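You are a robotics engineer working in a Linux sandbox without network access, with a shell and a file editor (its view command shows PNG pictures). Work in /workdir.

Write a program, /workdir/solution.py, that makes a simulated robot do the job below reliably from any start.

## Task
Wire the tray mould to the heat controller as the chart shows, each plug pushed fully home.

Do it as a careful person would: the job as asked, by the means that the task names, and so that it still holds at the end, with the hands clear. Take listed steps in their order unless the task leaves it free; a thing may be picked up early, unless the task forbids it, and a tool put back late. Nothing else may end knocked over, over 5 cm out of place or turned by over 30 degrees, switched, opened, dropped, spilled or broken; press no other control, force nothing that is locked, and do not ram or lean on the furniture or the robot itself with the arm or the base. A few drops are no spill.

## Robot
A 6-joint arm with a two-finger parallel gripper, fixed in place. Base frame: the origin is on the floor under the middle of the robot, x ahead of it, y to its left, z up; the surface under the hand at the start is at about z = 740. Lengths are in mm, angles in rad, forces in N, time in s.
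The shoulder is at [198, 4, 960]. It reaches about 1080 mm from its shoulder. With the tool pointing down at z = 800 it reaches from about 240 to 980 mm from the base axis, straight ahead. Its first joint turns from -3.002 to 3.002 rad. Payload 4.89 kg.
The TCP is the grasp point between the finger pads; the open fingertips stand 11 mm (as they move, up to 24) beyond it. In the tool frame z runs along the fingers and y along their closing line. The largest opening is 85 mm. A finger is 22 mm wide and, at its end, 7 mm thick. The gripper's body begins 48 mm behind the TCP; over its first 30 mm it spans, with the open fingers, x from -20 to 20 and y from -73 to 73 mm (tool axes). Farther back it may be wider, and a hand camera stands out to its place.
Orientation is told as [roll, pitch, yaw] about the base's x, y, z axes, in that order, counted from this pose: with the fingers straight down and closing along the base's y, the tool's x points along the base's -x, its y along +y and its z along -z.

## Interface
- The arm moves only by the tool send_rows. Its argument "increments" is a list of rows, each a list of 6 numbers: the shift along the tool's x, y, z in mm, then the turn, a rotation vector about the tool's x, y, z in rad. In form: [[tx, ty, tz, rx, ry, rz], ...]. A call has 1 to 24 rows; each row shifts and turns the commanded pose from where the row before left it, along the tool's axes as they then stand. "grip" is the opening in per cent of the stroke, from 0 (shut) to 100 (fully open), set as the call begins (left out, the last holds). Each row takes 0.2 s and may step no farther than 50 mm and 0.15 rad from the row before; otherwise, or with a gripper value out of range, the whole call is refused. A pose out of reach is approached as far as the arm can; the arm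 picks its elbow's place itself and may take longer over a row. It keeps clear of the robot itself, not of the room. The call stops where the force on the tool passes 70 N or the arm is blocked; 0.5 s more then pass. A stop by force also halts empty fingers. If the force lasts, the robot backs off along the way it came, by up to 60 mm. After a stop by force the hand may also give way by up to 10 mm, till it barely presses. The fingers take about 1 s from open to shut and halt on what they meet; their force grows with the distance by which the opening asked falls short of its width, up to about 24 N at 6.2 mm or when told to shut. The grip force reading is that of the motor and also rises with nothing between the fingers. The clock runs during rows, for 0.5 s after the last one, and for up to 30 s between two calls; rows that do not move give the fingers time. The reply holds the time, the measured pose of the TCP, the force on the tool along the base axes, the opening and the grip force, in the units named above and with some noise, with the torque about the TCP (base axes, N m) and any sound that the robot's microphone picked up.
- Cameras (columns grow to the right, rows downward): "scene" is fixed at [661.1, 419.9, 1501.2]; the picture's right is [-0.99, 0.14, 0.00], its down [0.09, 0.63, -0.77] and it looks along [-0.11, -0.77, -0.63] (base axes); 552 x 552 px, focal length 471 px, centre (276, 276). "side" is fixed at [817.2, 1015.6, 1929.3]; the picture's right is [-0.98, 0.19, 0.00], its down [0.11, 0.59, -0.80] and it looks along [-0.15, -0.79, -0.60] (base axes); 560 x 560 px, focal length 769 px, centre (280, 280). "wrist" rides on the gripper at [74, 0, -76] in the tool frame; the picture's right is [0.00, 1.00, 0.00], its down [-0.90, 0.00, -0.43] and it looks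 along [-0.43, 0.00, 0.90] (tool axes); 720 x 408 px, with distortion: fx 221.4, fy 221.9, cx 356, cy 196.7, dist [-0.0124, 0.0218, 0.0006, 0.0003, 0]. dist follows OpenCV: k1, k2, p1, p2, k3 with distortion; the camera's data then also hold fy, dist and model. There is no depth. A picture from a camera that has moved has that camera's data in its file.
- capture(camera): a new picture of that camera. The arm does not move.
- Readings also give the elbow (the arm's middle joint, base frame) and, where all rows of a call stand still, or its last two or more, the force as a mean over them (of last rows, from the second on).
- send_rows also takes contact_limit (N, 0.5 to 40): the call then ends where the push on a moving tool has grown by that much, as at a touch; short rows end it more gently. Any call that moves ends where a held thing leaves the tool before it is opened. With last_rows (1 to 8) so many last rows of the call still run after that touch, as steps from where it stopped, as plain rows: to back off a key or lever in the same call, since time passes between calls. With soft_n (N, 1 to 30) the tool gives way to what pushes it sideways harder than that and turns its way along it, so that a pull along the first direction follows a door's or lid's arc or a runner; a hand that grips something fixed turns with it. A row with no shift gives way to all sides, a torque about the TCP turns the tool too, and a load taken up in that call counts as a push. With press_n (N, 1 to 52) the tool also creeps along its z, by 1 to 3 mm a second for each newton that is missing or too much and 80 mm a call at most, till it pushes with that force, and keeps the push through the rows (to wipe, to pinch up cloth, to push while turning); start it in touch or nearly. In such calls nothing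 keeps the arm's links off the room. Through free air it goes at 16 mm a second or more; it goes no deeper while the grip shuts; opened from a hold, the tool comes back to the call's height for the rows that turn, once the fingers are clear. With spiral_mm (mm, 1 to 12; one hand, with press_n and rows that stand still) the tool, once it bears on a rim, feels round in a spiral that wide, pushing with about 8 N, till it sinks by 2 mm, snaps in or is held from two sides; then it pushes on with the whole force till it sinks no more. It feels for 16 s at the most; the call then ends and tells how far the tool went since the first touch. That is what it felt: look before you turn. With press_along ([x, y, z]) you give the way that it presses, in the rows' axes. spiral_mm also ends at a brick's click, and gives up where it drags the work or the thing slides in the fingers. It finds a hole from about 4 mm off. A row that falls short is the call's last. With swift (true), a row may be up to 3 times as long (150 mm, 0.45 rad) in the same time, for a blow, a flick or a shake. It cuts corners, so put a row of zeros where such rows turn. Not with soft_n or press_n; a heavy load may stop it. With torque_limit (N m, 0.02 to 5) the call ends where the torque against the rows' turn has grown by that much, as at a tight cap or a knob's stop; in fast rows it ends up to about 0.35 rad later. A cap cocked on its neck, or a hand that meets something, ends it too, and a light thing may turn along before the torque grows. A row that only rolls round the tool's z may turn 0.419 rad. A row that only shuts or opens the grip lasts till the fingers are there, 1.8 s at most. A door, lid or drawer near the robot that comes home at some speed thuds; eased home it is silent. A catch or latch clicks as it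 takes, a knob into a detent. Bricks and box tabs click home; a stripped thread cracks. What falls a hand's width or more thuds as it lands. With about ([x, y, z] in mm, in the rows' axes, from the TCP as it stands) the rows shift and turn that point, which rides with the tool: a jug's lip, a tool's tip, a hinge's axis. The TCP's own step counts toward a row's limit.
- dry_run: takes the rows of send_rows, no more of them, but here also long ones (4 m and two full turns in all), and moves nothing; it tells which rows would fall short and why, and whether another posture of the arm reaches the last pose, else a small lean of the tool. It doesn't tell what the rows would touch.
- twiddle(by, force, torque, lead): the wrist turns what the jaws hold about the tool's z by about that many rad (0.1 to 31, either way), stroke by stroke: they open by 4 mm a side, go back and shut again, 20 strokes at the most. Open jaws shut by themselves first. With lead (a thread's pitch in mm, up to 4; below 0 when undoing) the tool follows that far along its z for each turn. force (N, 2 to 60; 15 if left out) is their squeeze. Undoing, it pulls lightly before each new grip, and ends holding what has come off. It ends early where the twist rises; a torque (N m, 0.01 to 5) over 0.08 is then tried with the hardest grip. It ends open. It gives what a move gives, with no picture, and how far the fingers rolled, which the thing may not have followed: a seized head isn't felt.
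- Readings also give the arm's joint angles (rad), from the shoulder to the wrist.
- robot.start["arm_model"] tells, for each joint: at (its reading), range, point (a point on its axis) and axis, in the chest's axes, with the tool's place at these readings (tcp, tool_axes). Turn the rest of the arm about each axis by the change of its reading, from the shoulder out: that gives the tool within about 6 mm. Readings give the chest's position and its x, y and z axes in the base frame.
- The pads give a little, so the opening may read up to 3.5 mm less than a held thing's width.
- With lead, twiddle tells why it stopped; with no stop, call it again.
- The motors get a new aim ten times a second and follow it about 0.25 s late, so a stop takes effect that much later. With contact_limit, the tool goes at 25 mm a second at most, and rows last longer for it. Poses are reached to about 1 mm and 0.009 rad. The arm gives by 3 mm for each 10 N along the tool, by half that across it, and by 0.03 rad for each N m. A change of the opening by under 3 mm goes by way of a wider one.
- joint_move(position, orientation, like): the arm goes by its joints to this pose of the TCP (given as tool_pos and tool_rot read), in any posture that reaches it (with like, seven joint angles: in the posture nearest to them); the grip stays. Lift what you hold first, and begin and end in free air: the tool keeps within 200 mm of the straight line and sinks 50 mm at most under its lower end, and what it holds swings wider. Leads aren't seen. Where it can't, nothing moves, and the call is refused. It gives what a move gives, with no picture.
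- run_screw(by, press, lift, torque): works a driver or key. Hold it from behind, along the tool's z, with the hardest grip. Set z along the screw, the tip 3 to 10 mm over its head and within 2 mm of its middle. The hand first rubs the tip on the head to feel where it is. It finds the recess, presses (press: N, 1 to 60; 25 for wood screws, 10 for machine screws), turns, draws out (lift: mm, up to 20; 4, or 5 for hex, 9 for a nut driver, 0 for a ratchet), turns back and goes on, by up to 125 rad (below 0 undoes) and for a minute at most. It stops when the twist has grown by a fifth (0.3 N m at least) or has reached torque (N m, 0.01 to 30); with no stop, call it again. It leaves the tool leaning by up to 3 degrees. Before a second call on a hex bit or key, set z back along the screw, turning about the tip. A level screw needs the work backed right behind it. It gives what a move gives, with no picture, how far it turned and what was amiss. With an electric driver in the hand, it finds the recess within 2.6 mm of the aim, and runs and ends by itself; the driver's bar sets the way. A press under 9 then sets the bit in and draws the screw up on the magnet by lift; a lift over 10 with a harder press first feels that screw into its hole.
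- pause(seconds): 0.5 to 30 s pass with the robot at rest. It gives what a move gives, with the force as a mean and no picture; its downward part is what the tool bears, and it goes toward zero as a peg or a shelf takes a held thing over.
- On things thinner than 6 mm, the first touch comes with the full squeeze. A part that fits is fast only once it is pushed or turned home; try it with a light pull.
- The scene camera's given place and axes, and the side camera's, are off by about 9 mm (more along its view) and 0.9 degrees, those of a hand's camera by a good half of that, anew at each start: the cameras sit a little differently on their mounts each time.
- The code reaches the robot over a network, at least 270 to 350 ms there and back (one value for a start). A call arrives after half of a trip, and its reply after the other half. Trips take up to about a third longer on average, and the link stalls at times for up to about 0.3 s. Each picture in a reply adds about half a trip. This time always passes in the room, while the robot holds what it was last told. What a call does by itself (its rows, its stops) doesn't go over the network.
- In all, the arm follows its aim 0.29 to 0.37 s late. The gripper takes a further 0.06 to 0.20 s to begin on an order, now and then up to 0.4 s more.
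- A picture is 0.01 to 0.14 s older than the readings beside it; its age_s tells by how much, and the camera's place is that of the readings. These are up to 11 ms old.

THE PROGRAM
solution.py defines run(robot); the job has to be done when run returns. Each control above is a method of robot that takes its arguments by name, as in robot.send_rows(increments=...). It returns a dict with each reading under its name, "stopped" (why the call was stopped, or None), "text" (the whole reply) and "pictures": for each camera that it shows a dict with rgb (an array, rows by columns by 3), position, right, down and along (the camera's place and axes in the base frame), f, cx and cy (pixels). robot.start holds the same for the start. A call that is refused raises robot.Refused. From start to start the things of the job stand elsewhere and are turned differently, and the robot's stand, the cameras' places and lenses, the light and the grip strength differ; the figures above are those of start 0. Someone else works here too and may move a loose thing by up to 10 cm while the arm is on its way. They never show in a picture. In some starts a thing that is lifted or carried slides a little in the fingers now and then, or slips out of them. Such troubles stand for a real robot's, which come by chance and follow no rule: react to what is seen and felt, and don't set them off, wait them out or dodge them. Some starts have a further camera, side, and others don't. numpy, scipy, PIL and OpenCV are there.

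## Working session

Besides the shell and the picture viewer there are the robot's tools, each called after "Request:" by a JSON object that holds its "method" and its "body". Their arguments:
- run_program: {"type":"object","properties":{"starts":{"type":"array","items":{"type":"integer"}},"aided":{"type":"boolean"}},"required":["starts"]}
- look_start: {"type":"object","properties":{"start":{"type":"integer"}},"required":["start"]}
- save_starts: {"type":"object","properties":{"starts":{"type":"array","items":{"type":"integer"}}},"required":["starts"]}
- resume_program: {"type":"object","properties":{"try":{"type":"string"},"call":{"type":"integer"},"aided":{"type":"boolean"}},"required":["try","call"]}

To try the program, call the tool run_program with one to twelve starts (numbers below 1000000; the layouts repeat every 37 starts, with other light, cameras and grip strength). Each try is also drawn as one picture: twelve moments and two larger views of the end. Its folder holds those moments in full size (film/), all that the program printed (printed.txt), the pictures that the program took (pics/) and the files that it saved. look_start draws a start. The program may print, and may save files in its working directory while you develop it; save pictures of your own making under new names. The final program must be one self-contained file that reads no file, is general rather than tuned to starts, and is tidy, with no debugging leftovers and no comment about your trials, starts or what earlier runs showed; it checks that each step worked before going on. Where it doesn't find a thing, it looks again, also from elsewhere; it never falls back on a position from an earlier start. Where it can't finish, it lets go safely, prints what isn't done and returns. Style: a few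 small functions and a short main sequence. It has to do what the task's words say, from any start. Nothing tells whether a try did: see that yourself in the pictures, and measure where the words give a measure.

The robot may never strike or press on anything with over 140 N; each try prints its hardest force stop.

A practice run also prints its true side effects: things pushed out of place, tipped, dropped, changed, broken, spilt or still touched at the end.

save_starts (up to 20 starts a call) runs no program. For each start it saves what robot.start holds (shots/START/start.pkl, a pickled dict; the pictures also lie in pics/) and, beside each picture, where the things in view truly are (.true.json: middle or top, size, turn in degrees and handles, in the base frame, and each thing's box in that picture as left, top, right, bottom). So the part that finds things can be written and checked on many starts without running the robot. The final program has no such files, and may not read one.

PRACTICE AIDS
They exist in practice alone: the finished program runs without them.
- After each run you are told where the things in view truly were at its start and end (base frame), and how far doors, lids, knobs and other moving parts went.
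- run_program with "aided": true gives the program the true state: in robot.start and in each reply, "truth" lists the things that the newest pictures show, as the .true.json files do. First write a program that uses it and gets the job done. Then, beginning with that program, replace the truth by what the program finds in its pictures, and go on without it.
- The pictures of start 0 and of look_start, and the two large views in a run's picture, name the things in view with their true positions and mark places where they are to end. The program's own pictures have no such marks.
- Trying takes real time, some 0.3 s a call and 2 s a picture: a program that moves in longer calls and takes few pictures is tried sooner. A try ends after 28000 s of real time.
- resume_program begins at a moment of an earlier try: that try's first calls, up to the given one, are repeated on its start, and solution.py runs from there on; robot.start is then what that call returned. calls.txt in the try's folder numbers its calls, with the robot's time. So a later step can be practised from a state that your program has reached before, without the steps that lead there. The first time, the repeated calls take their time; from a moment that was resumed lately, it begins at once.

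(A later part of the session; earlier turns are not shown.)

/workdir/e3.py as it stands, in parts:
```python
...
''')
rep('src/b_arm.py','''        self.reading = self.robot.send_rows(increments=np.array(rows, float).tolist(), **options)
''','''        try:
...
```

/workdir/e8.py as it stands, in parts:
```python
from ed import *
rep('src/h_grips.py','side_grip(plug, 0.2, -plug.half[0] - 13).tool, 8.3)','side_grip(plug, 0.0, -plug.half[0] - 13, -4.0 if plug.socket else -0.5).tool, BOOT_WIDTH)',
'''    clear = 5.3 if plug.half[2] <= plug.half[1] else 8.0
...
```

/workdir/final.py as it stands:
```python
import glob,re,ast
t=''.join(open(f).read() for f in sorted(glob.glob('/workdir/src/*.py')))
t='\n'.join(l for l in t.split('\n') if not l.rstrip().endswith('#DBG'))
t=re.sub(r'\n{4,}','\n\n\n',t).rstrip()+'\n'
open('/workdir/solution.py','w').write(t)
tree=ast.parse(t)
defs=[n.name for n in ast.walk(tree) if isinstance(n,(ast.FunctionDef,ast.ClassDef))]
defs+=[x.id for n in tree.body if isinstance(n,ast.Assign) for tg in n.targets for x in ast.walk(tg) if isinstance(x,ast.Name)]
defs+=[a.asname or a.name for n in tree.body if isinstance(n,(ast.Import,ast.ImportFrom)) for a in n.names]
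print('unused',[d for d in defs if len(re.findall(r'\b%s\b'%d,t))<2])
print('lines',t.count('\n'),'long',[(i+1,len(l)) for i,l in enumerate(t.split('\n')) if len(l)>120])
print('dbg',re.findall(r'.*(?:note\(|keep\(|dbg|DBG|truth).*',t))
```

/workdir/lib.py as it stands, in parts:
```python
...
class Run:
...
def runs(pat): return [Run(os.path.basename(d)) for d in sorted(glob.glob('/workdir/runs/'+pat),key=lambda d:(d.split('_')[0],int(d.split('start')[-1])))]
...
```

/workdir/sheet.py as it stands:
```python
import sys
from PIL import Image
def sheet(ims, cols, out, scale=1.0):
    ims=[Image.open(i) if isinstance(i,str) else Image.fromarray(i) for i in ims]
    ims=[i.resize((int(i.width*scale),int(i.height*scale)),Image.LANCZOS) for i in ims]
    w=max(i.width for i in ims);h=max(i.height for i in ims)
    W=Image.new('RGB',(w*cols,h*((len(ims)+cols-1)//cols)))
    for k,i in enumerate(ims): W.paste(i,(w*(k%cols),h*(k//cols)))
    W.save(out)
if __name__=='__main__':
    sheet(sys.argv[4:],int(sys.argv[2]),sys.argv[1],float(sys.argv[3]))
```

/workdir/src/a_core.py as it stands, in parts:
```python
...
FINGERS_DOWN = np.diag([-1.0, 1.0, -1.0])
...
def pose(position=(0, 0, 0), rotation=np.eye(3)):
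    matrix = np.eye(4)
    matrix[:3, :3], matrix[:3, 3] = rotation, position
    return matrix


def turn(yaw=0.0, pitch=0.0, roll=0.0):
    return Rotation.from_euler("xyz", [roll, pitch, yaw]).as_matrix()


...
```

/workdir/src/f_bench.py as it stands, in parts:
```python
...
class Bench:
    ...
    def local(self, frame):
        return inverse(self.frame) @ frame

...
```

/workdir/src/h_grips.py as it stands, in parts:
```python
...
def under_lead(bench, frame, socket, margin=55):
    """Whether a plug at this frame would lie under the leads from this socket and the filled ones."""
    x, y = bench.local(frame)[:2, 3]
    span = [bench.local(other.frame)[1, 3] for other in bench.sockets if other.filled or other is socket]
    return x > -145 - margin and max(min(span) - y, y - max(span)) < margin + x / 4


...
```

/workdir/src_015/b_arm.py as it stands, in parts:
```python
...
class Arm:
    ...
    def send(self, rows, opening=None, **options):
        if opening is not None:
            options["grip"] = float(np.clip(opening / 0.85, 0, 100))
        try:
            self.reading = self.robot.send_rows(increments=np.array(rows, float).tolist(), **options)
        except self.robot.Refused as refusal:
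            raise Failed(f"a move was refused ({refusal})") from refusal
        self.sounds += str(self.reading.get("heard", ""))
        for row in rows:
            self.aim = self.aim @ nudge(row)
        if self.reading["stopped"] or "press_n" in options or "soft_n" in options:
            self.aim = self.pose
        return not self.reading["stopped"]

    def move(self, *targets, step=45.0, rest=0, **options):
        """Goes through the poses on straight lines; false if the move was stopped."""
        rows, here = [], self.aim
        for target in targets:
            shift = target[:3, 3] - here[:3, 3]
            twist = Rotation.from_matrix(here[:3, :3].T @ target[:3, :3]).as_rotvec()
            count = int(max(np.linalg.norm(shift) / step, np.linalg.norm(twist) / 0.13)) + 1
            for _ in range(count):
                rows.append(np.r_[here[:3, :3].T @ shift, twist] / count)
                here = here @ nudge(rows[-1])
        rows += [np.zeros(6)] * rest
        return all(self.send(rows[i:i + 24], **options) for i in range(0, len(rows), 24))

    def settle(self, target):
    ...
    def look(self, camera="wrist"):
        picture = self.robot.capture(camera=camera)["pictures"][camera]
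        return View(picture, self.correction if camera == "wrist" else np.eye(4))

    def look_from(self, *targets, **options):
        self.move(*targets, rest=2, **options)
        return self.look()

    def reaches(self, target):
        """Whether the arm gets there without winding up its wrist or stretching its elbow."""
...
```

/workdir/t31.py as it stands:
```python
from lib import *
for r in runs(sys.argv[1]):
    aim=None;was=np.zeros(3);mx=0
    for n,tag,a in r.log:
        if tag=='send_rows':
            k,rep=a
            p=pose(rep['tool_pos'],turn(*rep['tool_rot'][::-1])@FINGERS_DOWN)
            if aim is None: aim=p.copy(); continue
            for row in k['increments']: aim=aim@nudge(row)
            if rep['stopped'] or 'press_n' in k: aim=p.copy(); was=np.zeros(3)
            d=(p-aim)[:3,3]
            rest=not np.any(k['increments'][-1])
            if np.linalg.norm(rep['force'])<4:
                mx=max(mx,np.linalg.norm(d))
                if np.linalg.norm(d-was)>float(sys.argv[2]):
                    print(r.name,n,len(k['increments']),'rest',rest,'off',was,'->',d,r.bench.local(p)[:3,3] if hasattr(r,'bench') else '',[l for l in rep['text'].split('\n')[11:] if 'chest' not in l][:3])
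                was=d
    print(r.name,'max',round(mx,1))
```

```bash
cd /workdir && python - <<'E'
from lib import *
for name,lo,hi in (('019_start123',325,332),('019_start142',195,201)):
  r=Run(name)
  for n,tag,a in r.log:
    if lo<=n<=hi and tag=='send_rows':
        k,rep=a
        p=pose(rep['tool_pos'],turn(*rep['tool_rot'][::-1])@FINGERS_DOWN)
        print(n,len(k['increments']),np.sum(k['increments'],0)[:3],{x:y for x,y in k.items() if x!='increments'},rep['time_s'],r.bench.local(p)[:3,3],rep['force'],rep['gripper_width'],rep['stopped'],[l for l in rep['text'].split('\n')[10:] if 'chest' not in l],[x for x in rep if x not in ('time_s','tool_pos','tool_rot','force','wrist_torque','gripper_width','grasp_force','joint angles','elbow','chest position','chest axes','text','stopped')])
E
```

```text
325 2 [0. 0. 0.] {'grip': 0.0} 622.9 [-131.16  224.11   35.15] [-1.1, 0.4, 4.6] 33.8 None ["joints allow a turn about the tool's z of: [3.491, -2.443]"] ['mean force', "joints allow a turn about the tool's z of"]
327 9 [-32.26  20.95 -27.13] {} 626.3 [-108.31  262.5    49.75] [-0.2, 0.2, 0.5] 33.8 None [] ["joints allow a turn about the tool's z of"]
328 5 [-4.15 -0.   13.42] {'contact_limit': 6} 628.4 [-109.3   261.93   36.25] [0.1, 0.2, -0.4] 33.8 None [] ["joints allow a turn about the tool's z of"]
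329 2 [0. 0. 0.] {'grip': 48.0} 630.3 [-109.3   261.93   36.35] [0.0, -0.7, -0.6] 41.3 None ["joints allow a turn about the tool's z of: [2.967, -3.142]"] ['mean force', "joints allow a turn about the tool's z of"]
330 6 [ 18.08   0.   -88.46] {} 632.3 [-102.16  263.84   95.35] [0.0, 0.5, 0.7] 41.3 None ["joints allow a turn about the tool's z of: [2.967, -2.967]"] ['out of reach, approached as far as the arm can', "joints allow a turn about the tool's z of"]
331 9 [  99.81 -256.64 -138.23] {'grip': 100.0} 635.3 [-156.05    0.74  250.45] [0.6, -0.2, 0.2] 85.2 None ["joints allow a turn about the tool's z of: [3.142, -2.967]"] ['mean force', "joints allow a turn about the tool's z of"]
196 7 [-25.99   0.51 -31.14] {} 349.0 [-113.11 -322.97   48.23] [0.0, 0.4, 0.0] 34.2 None [] ["joints allow a turn about the tool's z of"]
197 5 [-6.54  0.   11.97] {'contact_limit': 6} 351.0 [-113.6  -323.61   35.03] [-0.6, -0.1, -0.7] 34.2 None [] ["joints allow a turn about the tool's z of"]
198 2 [0. 0. 0.] {'grip': 48.23529411764706} 352.5 [-113.6  -323.61   35.03] [0.0, -0.1, -0.4] 41.1 None ["joints allow a turn about the tool's z of: [3.316, -2.618]"] ['mean force', "joints allow a turn about the tool's z of"]
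199 6 [ 30.79  -0.   -86.36] {} 354.6 [-100.31 -322.76  118.43] [0.0, -0.1, -0.7] 41.1 None ["joints allow a turn about the tool's z of: [3.316, -2.618]"] ['out of reach, approached as far as the arm can', "joints allow a turn about the tool's z of"]
200 11 [  85.84  323.27 -136.55] {'grip': 100.0} 357.9 [-154.97    1.73  270.53] [0.8, 0.3, 1.0] 84.8 None ["joints allow a turn about the tool's z of: [2.967, -2.967]"] ['mean force', "joints allow a turn about the tool's z of"]
```

```bash
cd /workdir && python - <<'E'
from lib import *
import collections
C=collections.Counter()
for r in runs('01[1-589]_*'):
  for n,tag,a in r.log:
    if tag=='send_rows':
        k,rep=a
        for x in rep: C[x]+=1
        if any('reach' in x for x in rep):
            p=pose(rep['tool_pos'],turn(*rep['tool_rot'][::-1])@FINGERS_DOWN)
            print(r.name,n,len(k['increments']),[l for l in rep['text'].split('\n') if 'reach' in l],np.array(rep['joint angles']),r.bench.local(p)[:3,3], np.array(rep['tool_rot']))
print(C)
E
```

```text
019_start123 330 6 ['out of reach, approached as far as the arm can: row 5 (row 5: joint 3 at its end (1 is at the shoulder); short by 14.0 mm and 0.0 rad)'] [-0.52  1.39  0.    0.03  1.12  1.55  0.08] [-102.16  263.84   95.35] [ 0.   0.3 -0.6]
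019_start142 199 6 ['out of reach, approached as far as the arm can: row 6 (row 6: joint 3 at its end (1 is at the shoulder); short by 9.0 mm and 0.0 rad)'] [-1.14  1.37  0.    0.02  0.93  1.75 -0.33] [-100.31 -322.76  118.43] [-0.01  0.49 -0.77]
Counter({'stopped': 16607, 'text': 16607, 'time_s': 16607, 'tool_pos': 16607, 'tool_rot': 16607, 'force': 16607, 'wrist_torque': 16607, 'gripper_width': 16607, 'grasp_force': 16607, 'joint angles': 16607, 'elbow': 16607, "joints allow a turn about the tool's z of": 16607, 'chest position': 16607, 'chest axes': 16607, 'mean force': 9484, 'heard': 545, 'stops so far': 186, 'stopped in row 5': 17, 'stopped in row 4': 13, 'stopped in row 8': 9, 'the tool went since the first touch': 7, 'stopped in row 3': 7, 'stopped in row 7': 2, 'out of reach, approached as far as the arm can': 2, 'stopped in row 9': 1, 'stopped in row 14': 1, 'stopped in row 6': 1})
```

```bash
cd /workdir && cp -r src src_019 && python - <<'E'
from ed import *
rep('src/b_arm.py','''        if self.reading["stopped"] or "press_n" in options or "soft_n" in options:
            self.aim = self.pose
        return not self.reading["stopped"]
''','''        cut_short = self.reading["stopped"] or "out of reach" in self.reading["text"]
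        if cut_short or "press_n" in options:
            self.aim = self.pose
        return not cut_short
''','''"""Goes through the poses on straight lines; false if the move was stopped."""''','''"""Goes on straight lines through those of the poses that it can reach; false if it didn't arrive."""''',
'''        return all(self.send(rows[i:i + 24], **options) for i in range(0, len(rows), 24))
''','''        if all(self.send(rows[i:i + 24], **options) for i in range(0, len(rows), 24)):
            return True
        go_on = len(targets) > 1 and not self.reading["stopped"]
        return go_on and self.move(*targets[1:], step=step, rest=rest, **options)
''','''        self.move(*targets, rest=2, **options)
        return self.look()
''','''        self.move(*targets, rest=2, **options)
        self.aim = pose(self.pose[:3, 3], self.aim[:3, :3])
        return self.look()
''')
rep('src/h_grips.py','''    return x > -145 - margin and max(min(span) - y, y - max(span)) < margin + x / 4''','''    return bool(span) and x > -145 - margin and max(min(span) - y, y - max(span)) < margin + x / 4''')
E
sh build.sh; awk -F'[][ ]' '$2>=440' runs/019_start142/out.txt | cut -c1-200
```

```text
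[440 797] seat HC [-0.   0.4] 0.81 true [-0.5  0.5 -0.4] 91
[442 799] seat HB [0.1 0.2] 0.81 true [-0.5  0.4 -0.4] 91
[444 801] seat HA [-0.6  0.3] 0.81 true [-0.5  0.2 -1.4] 92
[444 801] RESEAT
[446 803] above [-0.1 -0.  -0.   0.  -0.  -0.1] 0.81 0.81 grip [-29.6   0.  -11.2   0.    0.    0. ]
[448 807]   ! stopped in row 5: the force on the tool changed by as much as was asked; the commanded pos 
[448 807] down [-1.4 -0.4 -9.1  0.1  0.4  0. ] [-1.4, 2.3, -1.0]
[448 807] FAILED something is in the fingers' way
[452 812] pairing 1 kept 2 17.45 traced 2 11.21 min score 1.0
[452 812] pairing -1 kept 5 17.45 traced 5 13.42 min score 1.0
[454 818] seat SC [0.2 0.3] 0.82 true None
[456 820] seat SB [0.5 0.1] 0.82 true [-0.8  0.1 -0.4] 91
[458 822] seat SA [0.2 0.4] 0.82 true [-0.8 -0.  -0.4] 90
[460 824] seat HC [-0.2  0.3] 0.81 true [-0.5  0.5 -0.4] 91
[462 826] seat HB [-0.2  0. ] 0.81 true [-0.5  0.4 -0.4] 91
[464 828] seat HA [-0.5  0.8] 0.81 true [-1.2  0.9 -0.4] 89
[464 828] RESEAT
[466 830] above [ 0.1  0.   0.  -0.1  0.  -0.8] 0.81 0.81 grip [-29.6   0.  -11.2   0.    0.    0. ]
[472 840] down [-0.7  0.8 -0.3  0.1 -0.  -0.2] [0.3, 0.0, 0.6]
[473 841] shut 8.6 [-0.3, -0.1, -0.1]
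[474 841]   push -2.43 0.08
[475 844]   push -2.32 17.64
[476 846]   push -1.95 24.96
[477 847]   push -1.81 33.27
[478 849]   push -1.81 40.05
[479 851]   eased [-1.9 -0.  -1.  -0.3 -0.1 -1.6] [-1.3 -0.7  1.8]
[483 857] seat S3 [0.5 0.1] 0.82 true [-0.9  0.3 -0.4] 91
[485 859] seat H3 [ 0. -0.] 0.81 true [-1.3  0.1 -0.4] 91
[487 862] seat S2 [0.5 0. ] 0.82 true None
[489 865] seat H2 [-0.7  0.2] 0.81 true [-1.3 -0.2 -1.4] 92
[489 865] RESEAT
[491 867] above [-0.2 -0.1 -0.   0.  -0.  -0.1] 0.81 0.81 grip [-29.6   0.  -11.2   0.    0.    0. ]
[497 876] down [-1.  -0.1 -0.1 -0.1 -0.2  0. ] [0.3, 0.4, -0.2]
[498 878] shut 8.6 [0.0, -0.9, 0.0]
[499 878]   push -2.9 -0.08
[500 880]   push -2.9 17.13
[501 882]   push -2.67 27.57
[502 884]   push -2.47 35.32
[503 886]   eased [-2.4  0.3  0.4  0.2 -0.1 -0.1] [-0.2 -0.2 -0.2]
[507 892] seat S1 [0.2 0.4] 0.82 true [-0.1  0.4 -0.4] 91
[509 894] seat H1 [0.1 0.1] 0.81 true [-0.5  0.2 -0.4] 91
```

Request:
{"method": "run_program", "body": {"starts": [111,123,112,113,114,115,116,117,118,119,120,121], "aided": true}}

```text
start 111: the program ran to its end; ended at 817 s after 439 calls; force stops 0; side effects: none; picture: runs/020_start111/film.png
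truly, at the start (base frame, mm): heater lead middle [422.0, -223.0, 744.0]; heater plug middle [610.0, -23.0, 749.0], turned -43.0 degrees; heater plug middle [233.0, -422.0, 749.0], turned 137.0 degrees; sensor lead middle [458.0, -257.0, 744.0]; sensor plug middle [651.0, -62.0, 746.0], turned -45.0 degrees; sensor plug middle [265.0, -451.0, 746.0], turned 133.0 degrees; heater lead middle [477.0, -326.0, 744.0]; heater plug middle [662.0, -123.0, 749.0], turned -49.0 degrees; heater plug middle [295.0, -531.0, 749.0], turned 138.0 degrees; sensor lead middle [386.0, -370.0, 744.0]; sensor plug middle [645.0, -285.0, 747.0], turned -74.0 degrees; sensor plug middle [158.0, -509.0, 746.0], turned 135.0 degrees; heater lead middle [458.0, -419.0, 744.0]; heater plug middle [648.0, -221.0, 749.0], turned -44.0 degrees; heater plug middle [268.0, -617.0, 749.0], turned 136.0 degrees; sensor lead middle [582.0, -371.0, 743.0]
truly, at the end (base frame, mm): heater lead middle [562.0, -256.0, 764.0]; heater plug middle [768.0, -214.0, 782.0], turned -135.0 degrees; heater plug middle [522.0, -460.0, 782.0], turned -135.0 degrees; sensor lead middle [449.0, -363.0, 761.0]; sensor plug middle [612.0, -369.0, 782.0], turned -135.0 degrees; sensor plug middle [460.0, -522.0, 782.0], turned -135.0 degrees; heater lead middle [490.0, -296.0, 758.0]; heater plug middle [644.0, -338.0, 782.0], turned -135.0 degrees; heater plug middle [553.0, -429.0, 783.0], turned -135.0 degrees; sensor lead middle [461.0, -375.0, 764.0]; sensor plug middle [675.0, -307.0, 782.0], turned -135.0 degrees; sensor plug middle [397.0, -584.0, 782.0], turned -135.0 degrees; heater lead middle [506.0, -303.0, 757.0]; heater plug middle [706.0, -276.0, 782.0], turned -135.0 degrees; heater plug middle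 [491.0, -491.0, 782.0], turned -135.0 degrees; sensor lead middle [532.0, -348.0, 757.0]
All six leads are wired as the chart shows.

start 123: the program ran to its end; ended at 1061 s after 545 calls; force stops 0; side effects: none; picture: runs/020_start123/film.png
truly, at the start (base frame, mm): heater lead middle [461.0, -476.0, 745.0]; heater plug middle [657.0, -287.0, 749.0], turned -46.0 degrees; heater plug middle [316.0, -700.0, 749.0], turned 161.0 degrees; sensor lead middle [648.0, -391.0, 744.0]; sensor plug middle [810.0, -185.0, 746.0], turned -43.0 degrees; sensor plug middle [657.0, -589.0, 750.0], turned -113.0 degrees; heater lead middle [533.0, -450.0, 745.0]; heater plug middle [748.0, -289.0, 749.0], turned -40.0 degrees; heater plug middle [319.0, -610.0, 749.0], turned 142.0 degrees; sensor lead middle [731.0, -410.0, 743.0]; sensor plug middle [940.0, -233.0, 746.0], turned -50.0 degrees; sensor plug middle [521.0, -586.0, 746.0], turned 130.0 degrees; heater lead middle [646.0, -614.0, 744.0]; heater plug middle [836.0, -417.0, 749.0], turned -45.0 degrees; heater plug middle [450.0, -806.0, 749.0], turned 135.0 degrees; sensor lead middle [709.0, -508.0, 743.0]
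truly, at the end (base frame, mm): heater lead middle [702.0, -401.0, 762.0]; heater plug middle [910.0, -355.0, 782.0], turned -135.0 degrees; heater plug middle [664.0, -601.0, 782.0], turned -135.0 degrees; sensor lead middle [599.0, -477.0, 761.0]; sensor plug middle [754.0, -510.0, 782.0], turned -135.0 degrees; sensor plug middle [601.0, -663.0, 782.0], turned -135.0 degrees; heater lead middle [639.0, -426.0, 760.0]; heater plug middle [785.0, -480.0, 782.0], turned -135.0 degrees; heater plug middle [695.0, -570.0, 782.0], turned -135.0 degrees; sensor lead middle [625.0, -517.0, 755.0]; sensor plug middle [816.0, -448.0, 782.0], turned -135.0 degrees; sensor plug middle [539.0, -726.0, 782.0], turned -135.0 degrees; heater lead middle [651.0, -439.0, 758.0]; heater plug middle [847.0, -417.0, 782.0], turned -135.0 degrees; heater plug middle [632.0, -632.0, 782.0], turned -135.0 degrees; sensor lead middle [674.0, -491.0, 755.0]
All six leads are wired as the chart shows.

start 112: the program ran to its end; ended at 881 s after 485 calls; force stops 0; side effects: none; picture: runs/020_start112/film.png
truly, at the start (base frame, mm): heater lead middle [556.0, -220.0, 745.0]; heater plug middle [763.0, -44.0, 749.0], turned -45.0 degrees; heater plug middle [345.0, -391.0, 749.0], turned 135.0 degrees; sensor lead middle [498.0, -300.0, 743.0]; sensor plug middle [707.0, -126.0, 747.0], turned -57.0 degrees; sensor plug middle [327.0, -512.0, 746.0], turned 147.0 degrees; heater lead middle [412.0, -347.0, 744.0]; heater plug middle [599.0, -146.0, 749.0], turned -45.0 degrees; heater plug middle [232.0, -554.0, 749.0], turned 142.0 degrees; sensor lead middle [658.0, -356.0, 743.0]; sensor plug middle [848.0, -159.0, 746.0], turned -42.0 degrees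; sensor plug middle [474.0, -560.0, 750.0], turned 139.0 degrees; heater lead middle [492.0, -384.0, 744.0]; heater plug middle [679.0, -184.0, 749.0], turned -43.0 degrees; heater plug middle [304.0, -585.0, 749.0], turned 137.0 degrees; sensor lead middle [613.0, -423.0, 744.0]
truly, at the end (base frame, mm): heater lead middle [597.0, -292.0, 762.0]; heater plug middle [803.0, -249.0, 782.0], turned -135.0 degrees; heater plug middle [558.0, -495.0, 782.0], turned -135.0 degrees; sensor lead middle [484.0, -378.0, 758.0]; sensor plug middle [648.0, -404.0, 782.0], turned -135.0 degrees; sensor plug middle [495.0, -557.0, 782.0], turned -135.0 degrees; heater lead middle [526.0, -328.0, 759.0]; heater plug middle [679.0, -374.0, 782.0], turned -135.0 degrees; heater plug middle [589.0, -464.0, 782.0], turned -135.0 degrees; sensor lead middle [567.0, -383.0, 757.0]; sensor plug middle [772.0, -280.0, 782.0], turned -135.0 degrees; sensor plug middle [464.0, -588.0, 782.0], turned -135.0 degrees; heater lead middle [543.0, -334.0, 757.0]; heater plug middle [741.0, -312.0, 782.0], turned -135.0 degrees; heater plug middle [526.0, -526.0, 782.0], turned -135.0 degrees; sensor lead middle [504.0, -411.0, 757.0]
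All six leads are wired as the chart shows.

start 113: the program ran to its end; ended at 1005 s after 533 calls; force stops 0; side effects: none; picture: runs/020_start113/film.png
truly, at the start (base frame, mm): heater lead middle [540.0, 32.0, 744.0]; heater plug middle [541.0, 306.0, 749.0], turned 0.0 degrees; heater plug middle [539.0, -243.0, 749.0], turned 180.0 degrees; sensor lead middle [609.0, 247.0, 743.0]; sensor plug middle [628.0, 520.0, 746.0], turned -4.0 degrees; sensor plug middle [590.0, -27.0, 746.0], turned 176.0 degrees; heater lead middle [645.0, 119.0, 744.0]; heater plug middle [649.0, 393.0, 749.0], turned -1.0 degrees; heater plug middle [640.0, -156.0, 749.0], turned 179.0 degrees; sensor lead middle [682.0, 192.0, 743.0]; sensor plug middle [682.0, 466.0, 746.0], turned 0.0 degrees; sensor plug middle [682.0, -82.0, 746.0], turned -180.0 degrees; heater lead middle [762.0, 51.0, 744.0]; heater plug middle [736.0, 324.0, 749.0], turned 5.0 degrees; heater plug middle [785.0, -222.0, 749.0], turned -177.0 degrees; sensor lead middle [767.0, 253.0, 744.0]
truly, at the end (base frame, mm): heater lead middle [652.0, 202.0, 760.0]; heater plug middle [794.0, 266.0, 782.0], turned -90.0 degrees; heater plug middle [794.0, 138.0, 782.0], turned -90.0 degrees; sensor lead middle [669.0, 78.0, 761.0]; sensor plug middle [794.0, 222.0, 782.0], turned -90.0 degrees; sensor plug middle [794.0, 6.0, 782.0], turned -89.0 degrees; heater lead middle [680.0, 266.0, 760.0]; heater plug middle [794.0, 442.0, 783.0], turned -91.0 degrees; heater plug middle [794.0, 94.0, 782.0], turned -90.0 degrees; sensor lead middle [694.0, 115.0, 763.0]; sensor plug middle [794.0, 310.0, 782.0], turned -90.0 degrees; sensor plug middle [794.0, -82.0, 782.0],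 turned -90.0 degrees; heater lead middle [675.0, 190.0, 756.0]; heater plug middle [794.0, 354.0, 782.0], turned -90.0 degrees; heater plug middle [794.0, 50.0, 782.0], turned -90.0 degrees; sensor lead middle [717.0, 180.0, 767.0]
Looking again, since something is in the fingers' way.
All six leads are wired as the chart shows.

start 114: the program ran to its end; ended at 821 s after 456 calls; force stops 0; side effects: none; picture: runs/020_start114/film.png
truly, at the start (base frame, mm): heater lead middle [487.0, -244.0, 744.0]; heater plug middle [684.0, -54.0, 749.0], turned -46.0 degrees; heater plug middle [289.0, -435.0, 749.0], turned 134.0 degrees; sensor lead middle [463.0, -345.0, 743.0]; sensor plug middle [638.0, -134.0, 746.0], turned -39.0 degrees; sensor plug middle [289.0, -557.0, 746.0], turned 143.0 degrees; heater lead middle [558.0, -283.0, 744.0]; heater plug middle [750.0, -87.0, 749.0], turned -43.0 degrees; heater plug middle [371.0, -484.0, 749.0], turned 139.0 degrees; sensor lead middle [583.0, -311.0, 743.0]; sensor plug middle [776.0, -117.0, 746.0], turned -45.0 degrees; sensor plug middle [389.0, -505.0, 746.0], turned 135.0 degrees; heater lead middle [601.0, -356.0, 744.0]; heater plug middle [791.0, -158.0, 749.0], turned -44.0 degrees; heater plug middle [411.0, -554.0, 749.0], turned 136.0 degrees; sensor lead middle [642.0, -382.0, 743.0]
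truly, at the end (base frame, mm): heater lead middle [566.0, -286.0, 760.0]; heater plug middle [715.0, -338.0, 782.0], turned -135.0 degrees; heater plug middle [624.0, -429.0, 782.0], turned -135.0 degrees; sensor lead middle [509.0, -350.0, 758.0]; sensor plug middle [683.0, -369.0, 782.0], turned -135.0 degrees; sensor plug middle [530.0, -522.0, 782.0], turned -135.0 degrees; heater lead middle [579.0, -297.0, 759.0]; heater plug middle [777.0, -276.0, 782.0], turned -135.0 degrees; heater plug middle [562.0, -491.0, 782.0], turned -135.0 degrees; sensor lead middle [542.0, -372.0, 762.0]; sensor plug middle [745.0, -307.0, 782.0], turned -135.0 degrees; sensor plug middle [468.0, -584.0, 781.0], turned -135.0 degrees; heater lead middle [634.0, -261.0, 757.0]; heater plug middle [839.0, -214.0, 782.0], turned -135.0 degrees; heater plug middle [593.0, -460.0, 781.0], turned -135.0 degrees; sensor lead middle [603.0, -348.0, 757.0]
Looking again, since a plug slid in the fingers.
All six leads are wired as the chart shows.

start 115: the program ran to its end; ended at 844 s after 443 calls; force stops 0; side effects: none; picture: runs/020_start115/film.png
truly, at the start (base frame, mm): heater lead middle [476.0, -367.0, 744.0]; heater plug middle [674.0, -177.0, 749.0], turned -46.0 degrees; heater plug middle [277.0, -556.0, 749.0], turned 134.0 degrees; sensor lead middle [563.0, -362.0, 743.0]; sensor plug middle [757.0, -168.0, 746.0], turned -45.0 degrees; sensor plug middle [369.0, -556.0, 746.0], turned 135.0 degrees; heater lead middle [576.0, -421.0, 744.0]; heater plug middle [761.0, -218.0, 749.0], turned -42.0 degrees; heater plug middle [389.0, -622.0, 749.0], turned 137.0 degrees; sensor lead middle [543.0, -503.0, 743.0]; sensor plug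 middle [740.0, -312.0, 746.0], turned -47.0 degrees; sensor plug middle [340.0, -684.0, 746.0], turned 121.0 degrees; heater lead middle [631.0, -448.0, 744.0]; heater plug middle [826.0, -255.0, 749.0], turned -45.0 degrees; heater plug middle [436.0, -641.0, 749.0], turned 135.0 degrees; sensor lead middle [675.0, -487.0, 743.0]
truly, at the end (base frame, mm): heater lead middle [601.0, -393.0, 760.0]; heater plug middle [750.0, -444.0, 782.0], turned -135.0 degrees; heater plug middle [659.0, -535.0, 782.0], turned -135.0 degrees; sensor lead middle [545.0, -456.0, 758.0]; sensor plug middle [718.0, -475.0, 782.0], turned -135.0 degrees; sensor plug middle [566.0, -628.0, 782.0], turned -135.0 degrees; heater lead middle [670.0, -364.0, 759.0]; heater plug middle [874.0, -320.0, 782.0], turned -135.0 degrees; heater plug middle [628.0, -566.0, 782.0], turned -135.0 degrees; sensor lead middle [577.0, -476.0, 759.0]; sensor plug middle [780.0, -413.0, 782.0], turned -135.0 degrees; sensor plug middle [503.0, -690.0, 782.0], turned -135.0 degrees; heater lead middle [611.0, -425.0, 758.0]; heater plug middle [812.0, -382.0, 781.0], turned -135.0 degrees; heater plug middle [597.0, -597.0, 782.0], turned -135.0 degrees; sensor lead middle [639.0, -454.0, 756.0]
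Looking again, since a plug slipped from the fingers.
All six leads are wired as the chart shows.

start 116: the program ran to its end; ended at 833 s after 441 calls; force stops 0; side effects: none; picture: runs/020_start116/film.png
truly, at the start (base frame, mm): heater lead middle [601.0, -215.0, 744.0]; heater plug middle [809.0, -36.0, 749.0], turned -49.0 degrees; heater plug middle [393.0, -394.0, 749.0], turned 131.0 degrees; sensor lead middle [704.0, -202.0, 743.0]; sensor plug middle [922.0, -37.0, 746.0], turned -53.0 degrees; sensor plug middle [486.0, -367.0, 746.0], turned 127.0 degrees; heater lead middle [570.0, -343.0, 745.0]; heater plug middle [760.0, -145.0, 749.0], turned -44.0 degrees; heater plug middle [380.0, -541.0, 749.0], turned 136.0 degrees; sensor lead middle [653.0, -311.0, 743.0]; sensor plug middle [847.0, -117.0, 746.0], turned -45.0 degrees; sensor plug middle [460.0, -505.0, 746.0], turned 135.0 degrees; heater lead middle [688.0, -380.0, 744.0]; heater plug middle [899.0, -204.0, 749.0], turned -50.0 degrees; heater plug middle [478.0, -556.0, 749.0], turned 130.0 degrees; sensor lead middle [772.0, -347.0, 743.0]
truly, at the end (base frame, mm): heater lead middle [640.0, -282.0, 760.0]; heater plug middle [785.0, -338.0, 782.0], turned -135.0 degrees; heater plug middle [695.0, -429.0, 782.0], turned -135.0 degrees; sensor lead middle [610.0, -339.0, 756.0]; sensor plug middle [754.0, -369.0, 782.0], turned -135.0 degrees; sensor plug middle [601.0, -522.0, 782.0], turned -135.0 degrees; heater lead middle [704.0, -258.0, 760.0]; heater plug middle [910.0, -214.0, 782.0], turned -135.0 degrees; heater plug middle [664.0, -460.0, 782.0], turned -135.0 degrees; sensor lead middle [619.0, -375.0, 755.0]; sensor plug middle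 [816.0, -307.0, 782.0], turned -135.0 degrees; sensor plug middle [539.0, -584.0, 782.0], turned -135.0 degrees; heater lead middle [649.0, -329.0, 757.0]; heater plug middle [847.0, -276.0, 782.0], turned -135.0 degrees; heater plug middle [632.0, -491.0, 782.0], turned -135.0 degrees; sensor lead middle [679.0, -346.0, 758.0]
All six leads are wired as the chart shows.

start 117: the program ran to its end; ended at 903 s after 469 calls; force stops 0; side effects: none; picture: runs/020_start117/film.png
truly, at the start (base frame, mm): heater lead middle [524.0, -341.0, 744.0]; heater plug middle [703.0, -133.0, 749.0], turned -41.0 degrees; heater plug middle [346.0, -549.0, 749.0], turned 139.0 degrees; sensor lead middle [614.0, -310.0, 743.0]; sensor plug middle [813.0, -122.0, 746.0], turned -47.0 degrees; sensor plug middle [415.0, -498.0, 746.0], turned 133.0 degrees; heater lead middle [568.0, -426.0, 744.0]; heater plug middle [748.0, -219.0, 749.0], turned -41.0 degrees; heater plug middle [388.0, -633.0, 749.0], turned 139.0 degrees; sensor lead middle [699.0, -390.0, 743.0]; sensor plug middle [905.0, -214.0, 746.0], turned -45.0 degrees; sensor plug middle [480.0, -552.0, 746.0], turned 129.0 degrees; heater lead middle [644.0, -478.0, 745.0]; heater plug middle [811.0, -265.0, 749.0], turned -29.0 degrees; heater plug middle [452.0, -672.0, 749.0], turned 139.0 degrees; sensor lead middle [612.0, -555.0, 743.0]
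truly, at the end (base frame, mm): heater lead middle [668.0, -363.0, 763.0]; heater plug middle [874.0, -320.0, 782.0], turned -135.0 degrees; heater plug middle [628.0, -566.0, 782.0], turned -135.0 degrees; sensor lead middle [555.0, -447.0, 759.0]; sensor plug middle [718.0, -475.0, 782.0], turned -135.0 degrees; sensor plug middle [566.0, -628.0, 782.0], turned -135.0 degrees; heater lead middle [602.0, -392.0, 756.0]; heater plug middle [750.0, -444.0, 781.0], turned -135.0 degrees; heater plug middle [659.0, -535.0, 781.0], turned -135.0 degrees; sensor lead middle [633.0, -447.0, 762.0]; sensor plug middle [843.0, -351.0, 782.0], turned -135.0 degrees; sensor plug middle [534.0, -659.0, 782.0], turned -135.0 degrees; heater lead middle [617.0, -430.0, 758.0]; heater plug middle [812.0, -382.0, 782.0], turned -135.0 degrees; heater plug middle [597.0, -597.0, 782.0], turned -135.0 degrees; sensor lead middle [573.0, -483.0, 756.0]
All six leads are wired as the chart shows.

start 118: the program ran to its end; ended at 809 s after 456 calls; force stops 0; side effects: none; picture: runs/020_start118/film.png
truly, at the start (base frame, mm): heater lead middle [331.0, 408.0, 744.0]; heater plug middle [122.0, 585.0, 749.0], turned 50.0 degrees; heater plug middle [541.0, 231.0, 749.0], turned -130.0 degrees; sensor lead middle [256.0, 528.0, 743.0]; sensor plug middle [62.0, 721.0, 746.0], turned 45.0 degrees; sensor plug middle [450.0, 334.0, 746.0], turned -135.0 degrees; heater lead middle [288.0, 584.0, 744.0]; heater plug middle [108.0, 792.0, 749.0], turned 41.0 degrees; heater plug middle [467.0, 377.0, 749.0], turned -139.0 degrees; sensor lead middle [382.0, 504.0, 744.0]; sensor plug middle [184.0, 693.0, 749.0], turned 51.0 degrees; sensor plug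 middle [571.0, 306.0, 746.0], turned -136.0 degrees; heater lead middle [379.0, 586.0, 744.0]; heater plug middle [186.0, 782.0, 749.0], turned 45.0 degrees; heater plug middle [572.0, 391.0, 749.0], turned -135.0 degrees; sensor lead middle [394.0, 635.0, 743.0]
truly, at the end (base frame, mm): heater lead middle [287.0, 565.0, 760.0]; heater plug middle [338.0, 714.0, 782.0], turned -45.0 degrees; heater plug middle [429.0, 624.0, 782.0], turned -45.0 degrees; sensor lead middle [348.0, 511.0, 758.0]; sensor plug middle [369.0, 683.0, 782.0], turned -45.0 degrees; sensor plug middle [522.0, 530.0, 782.0], turned -45.0 degrees; heater lead middle [258.0, 634.0, 759.0]; heater plug middle [214.0, 839.0, 782.0], turned -45.0 degrees; heater plug middle [460.0, 593.0, 782.0], turned -45.0 degrees; sensor lead middle [370.0, 548.0, 758.0]; sensor plug middle [307.0, 745.0, 782.0], turned -45.0 degrees; sensor plug middle [584.0, 468.0, 782.0], turned -45.0 degrees; heater lead middle [317.0, 572.0, 758.0]; heater plug middle [276.0, 777.0, 782.0], turned -45.0 degrees; heater plug middle [491.0, 562.0, 782.0], turned -45.0 degrees; sensor lead middle [346.0, 602.0, 761.0]
All six leads are wired as the chart shows.

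start 119: the program ran to its end; ended at 767 s after 405 calls; force stops 0; side effects: none; picture: runs/020_start119/film.png
truly, at the start (base frame, mm): heater lead middle [302.0, 469.0, 744.0]; heater plug middle [106.0, 662.0, 749.0], turned 45.0 degrees; heater plug middle [497.0, 276.0, 749.0], turned -135.0 degrees; sensor lead middle [247.0, 593.0, 743.0]; sensor plug middle [46.0, 780.0, 746.0], turned 47.0 degrees; sensor plug middle [438.0, 398.0, 746.0], turned -140.0 degrees; heater lead middle [325.0, 569.0, 744.0]; heater plug middle [128.0, 760.0, 749.0], turned 44.0 degrees; heater plug middle [515.0, 373.0, 749.0], turned -145.0 degrees; sensor lead middle [436.0, 559.0, 743.0]; sensor plug middle [222.0, 724.0, 746.0], turned 42.0 degrees; sensor plug middle [651.0, 392.0, 746.0], turned -136.0 degrees; heater lead middle [417.0, 556.0, 745.0]; heater plug middle [258.0, 774.0, 749.0], turned 46.0 degrees; heater plug middle [591.0, 351.0, 749.0], turned -129.0 degrees; sensor lead middle [430.0, 673.0, 743.0]
truly, at the end (base frame, mm): heater lead middle [325.0, 598.0, 760.0]; heater plug middle [374.0, 750.0, 782.0], turned -45.0 degrees; heater plug middle [464.0, 659.0, 782.0], turned -45.0 degrees; sensor lead middle [385.0, 546.0, 758.0]; sensor plug middle [404.0, 719.0, 782.0], turned -45.0 degrees; sensor plug middle [557.0, 566.0, 782.0], turned -45.0 degrees; heater lead middle [333.0, 615.0, 758.0]; heater plug middle [312.0, 812.0, 782.0], turned -45.0 degrees; heater plug middle [526.0, 597.0, 782.0], turned -45.0 degrees; sensor lead middle [405.0, 584.0, 759.0]; sensor plug middle [342.0, 781.0, 782.0], turned -45.0 degrees; sensor plug middle [620.0, 503.0, 782.0], turned -45.0 degrees; heater lead middle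 [311.0, 667.0, 759.0]; heater plug middle [249.0, 874.0, 782.0], turned -45.0 degrees; heater plug middle [495.0, 628.0, 782.0], turned -45.0 degrees; sensor lead middle [383.0, 638.0, 756.0]
All six leads are wired as the chart shows.

start 120: the program ran to its end; ended at 858 s after 478 calls; force stops 0; side effects: none; picture: runs/020_start120/film.png
truly, at the start (base frame, mm): heater lead middle [450.0, -361.0, 744.0]; heater plug middle [626.0, -151.0, 749.0], turned -40.0 degrees; heater plug middle [273.0, -571.0, 749.0], turned 140.0 degrees; sensor lead middle [572.0, -281.0, 743.0]; sensor plug middle [762.0, -83.0, 746.0], turned -44.0 degrees; sensor plug middle [382.0, -478.0, 746.0], turned 136.0 degrees; heater lead middle [638.0, -322.0, 744.0]; heater plug middle [847.0, -144.0, 749.0], turned -50.0 degrees; heater plug middle [429.0, -500.0, 749.0], turned 130.0 degrees; sensor lead middle [519.0, -473.0, 743.0]; sensor plug middle [719.0, -286.0, 746.0], turned -47.0 degrees; sensor plug middle [327.0, -669.0, 746.0], turned 137.0 degrees; heater lead middle [616.0, -488.0, 745.0]; heater plug middle [776.0, -268.0, 749.0], turned -39.0 degrees; heater plug middle [421.0, -676.0, 749.0], turned 125.0 degrees; sensor lead middle [670.0, -405.0, 743.0]
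truly, at the end (base frame, mm): heater lead middle [562.0, -362.0, 759.0]; heater plug middle [714.0, -409.0, 782.0], turned -135.0 degrees; heater plug middle [624.0, -500.0, 781.0], turned -135.0 degrees; sensor lead middle [514.0, -417.0, 757.0]; sensor plug middle [683.0, -440.0, 782.0], turned -135.0 degrees; sensor plug middle [530.0, -593.0, 782.0], turned -135.0 degrees; heater lead middle [634.0, -329.0, 758.0]; heater plug middle [839.0, -285.0, 782.0], turned -135.0 degrees; heater plug middle [593.0, -531.0, 782.0], turned -135.0 degrees; sensor lead middle [539.0, -445.0, 756.0]; sensor plug middle [745.0, -378.0, 782.0], turned -135.0 degrees; sensor plug middle [468.0, -655.0, 782.0], turned -135.0 degrees; heater lead middle [584.0, -386.0, 756.0]; heater plug middle [777.0, -347.0, 782.0], turned -135.0 degrees; heater plug middle [562.0, -562.0, 782.0], turned -135.0 degrees; sensor lead middle [603.0, -418.0, 756.0]
Looking again, since a plug slipped from the fingers.
Looking again, since a plug slipped from the fingers.
All six leads are wired as the chart shows.

start 121: the program ran to its end; ended at 855 s after 473 calls; force stops 0; side effects: none; picture: runs/020_start121/film.png
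truly, at the start (base frame, mm): heater lead middle [547.0, -219.0, 744.0]; heater plug middle [745.0, -28.0, 749.0], turned -46.0 degrees; heater plug middle [349.0, -409.0, 749.0], turned 134.0 degrees; sensor lead middle [598.0, -256.0, 743.0]; sensor plug middle [792.0, -62.0, 746.0], turned -45.0 degrees; sensor plug middle [404.0, -450.0, 746.0], turned 135.0 degrees; heater lead middle [694.0, -237.0, 746.0]; heater plug middle [939.0, -114.0, 749.0], turned -61.0 degrees; heater plug middle [441.0, -342.0, 749.0], turned 110.0 degrees; sensor lead middle [652.0, -312.0, 743.0]; sensor plug middle [846.0, -119.0, 746.0], turned -45.0 degrees; sensor plug middle [459.0, -506.0, 746.0], turned 135.0 degrees; heater lead middle [554.0, -400.0, 745.0]; heater plug middle [786.0, -256.0, 749.0], turned -54.0 degrees; heater plug middle [325.0, -551.0, 749.0], turned 127.0 degrees; sensor lead middle [683.0, -415.0, 743.0]
truly, at the end (base frame, mm): heater lead middle [704.0, -257.0, 763.0]; heater plug middle [910.0, -214.0, 782.0], turned -135.0 degrees; heater plug middle [664.0, -460.0, 782.0], turned -135.0 degrees; sensor lead middle [579.0, -352.0, 760.0]; sensor plug middle [754.0, -369.0, 782.0], turned -135.0 degrees; sensor plug middle [601.0, -522.0, 782.0], turned -135.0 degrees; heater lead middle [654.0, -307.0, 761.0]; heater plug middle [847.0, -276.0, 782.0], turned -135.0 degrees; heater plug middle [632.0, -491.0, 783.0], turned -135.0 degrees; sensor lead middle [619.0, -368.0, 759.0]; sensor plug middle [816.0, -307.0, 782.0], turned -135.0 degrees; sensor plug middle [539.0, -584.0, 782.0], turned -135.0 degrees; heater lead middle [617.0, -324.0, 758.0]; heater plug middle [785.0, -338.0, 782.0], turned -135.0 degrees; heater plug middle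 [695.0, -429.0, 782.0], turned -135.0 degrees; sensor lead middle [671.0, -345.0, 763.0]
All six leads are wired as the chart shows.
```

```bash
cd /workdir && python summ.py '020_*' | cut -c1-220; grep -l AUDIT runs/020_*/out.txt; ls runs/020_start111; python t31.py '020_*' 9 | grep -v max | cut -c1-200; python final.py
```

```text
020_start111 g23 snaps 12 S3 mE HA H3 HB S2 HC H2 SA edge221(105) mE mE S1 mE SB H1 SC RESEAT407
020_start112 g24 snaps 12 S3 HA H3 HB S2 edge140(inf) mE mE HC mE mE H2 SA mv S1 mE SB H1 SC
020_start113 g35 snaps 12 S3 HA H3 HB S2 mE mE HC mE H2 mE SA S1 mE SB mE cov385 F390(is in the fingers' way) cov396 mE H1 sp459 SC RESEAT500
020_start114 g42 snaps 12 S3 HA H3 HB sp133 S2 HC mE H2 SA S1 mE mE SB H1 F372(ug slid in the fingers) SC
020_start115 g44 snaps 12 S3 sp58 HA H3 HB S2 HC H2 SA S1 mE mE DROP298 F298(ipped from the fingers) SB H1 SC RESEAT422
020_start116 g38 snaps 12 S3 HA H3 HB S2 HC mE mE H2 SA mv S1 mE SB H1 SC
020_start117 g45 snaps 12 S3 HA H3 HB mE edge125(55) mv S2 mE mE HC mE H2 SA mv S1 SB H1 SC
020_start118 g28 snaps 12 S3 HA H3 HB S2 HC H2 mE mE SA S1 mE SB H1 SC
020_start119 g35 snaps 12 S3 HA H3 HB S2 HC H2 mE mE SA S1 mE SB H1 SC
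020_start120 g24 snaps 12 S3 HA DROP81 F81(ipped from the fingers) H3 HB S2 HC mE mE mE DROP239 F239(ipped from the fingers) mE H2 SA S1 mE SB H1 SC
020_start121 g44 snaps 12 S3 HA H3 edge89(105) mv HB S2 HC sp209 H2 mE SA S1 mE SB mB H1 SC RESEAT440
020_start123 g22 snaps 12 S3 mv HA H3 edge101(105) mv mE HB S2 mv HC mv mE H2 mE SA mv S1 mv mE mE SB mv H1 SC
calls.txt
film
film.png
log.pkl
out.txt
pics
printed.txt
solution.py
unused ['run']
lines 1217 long []
dbg []
```

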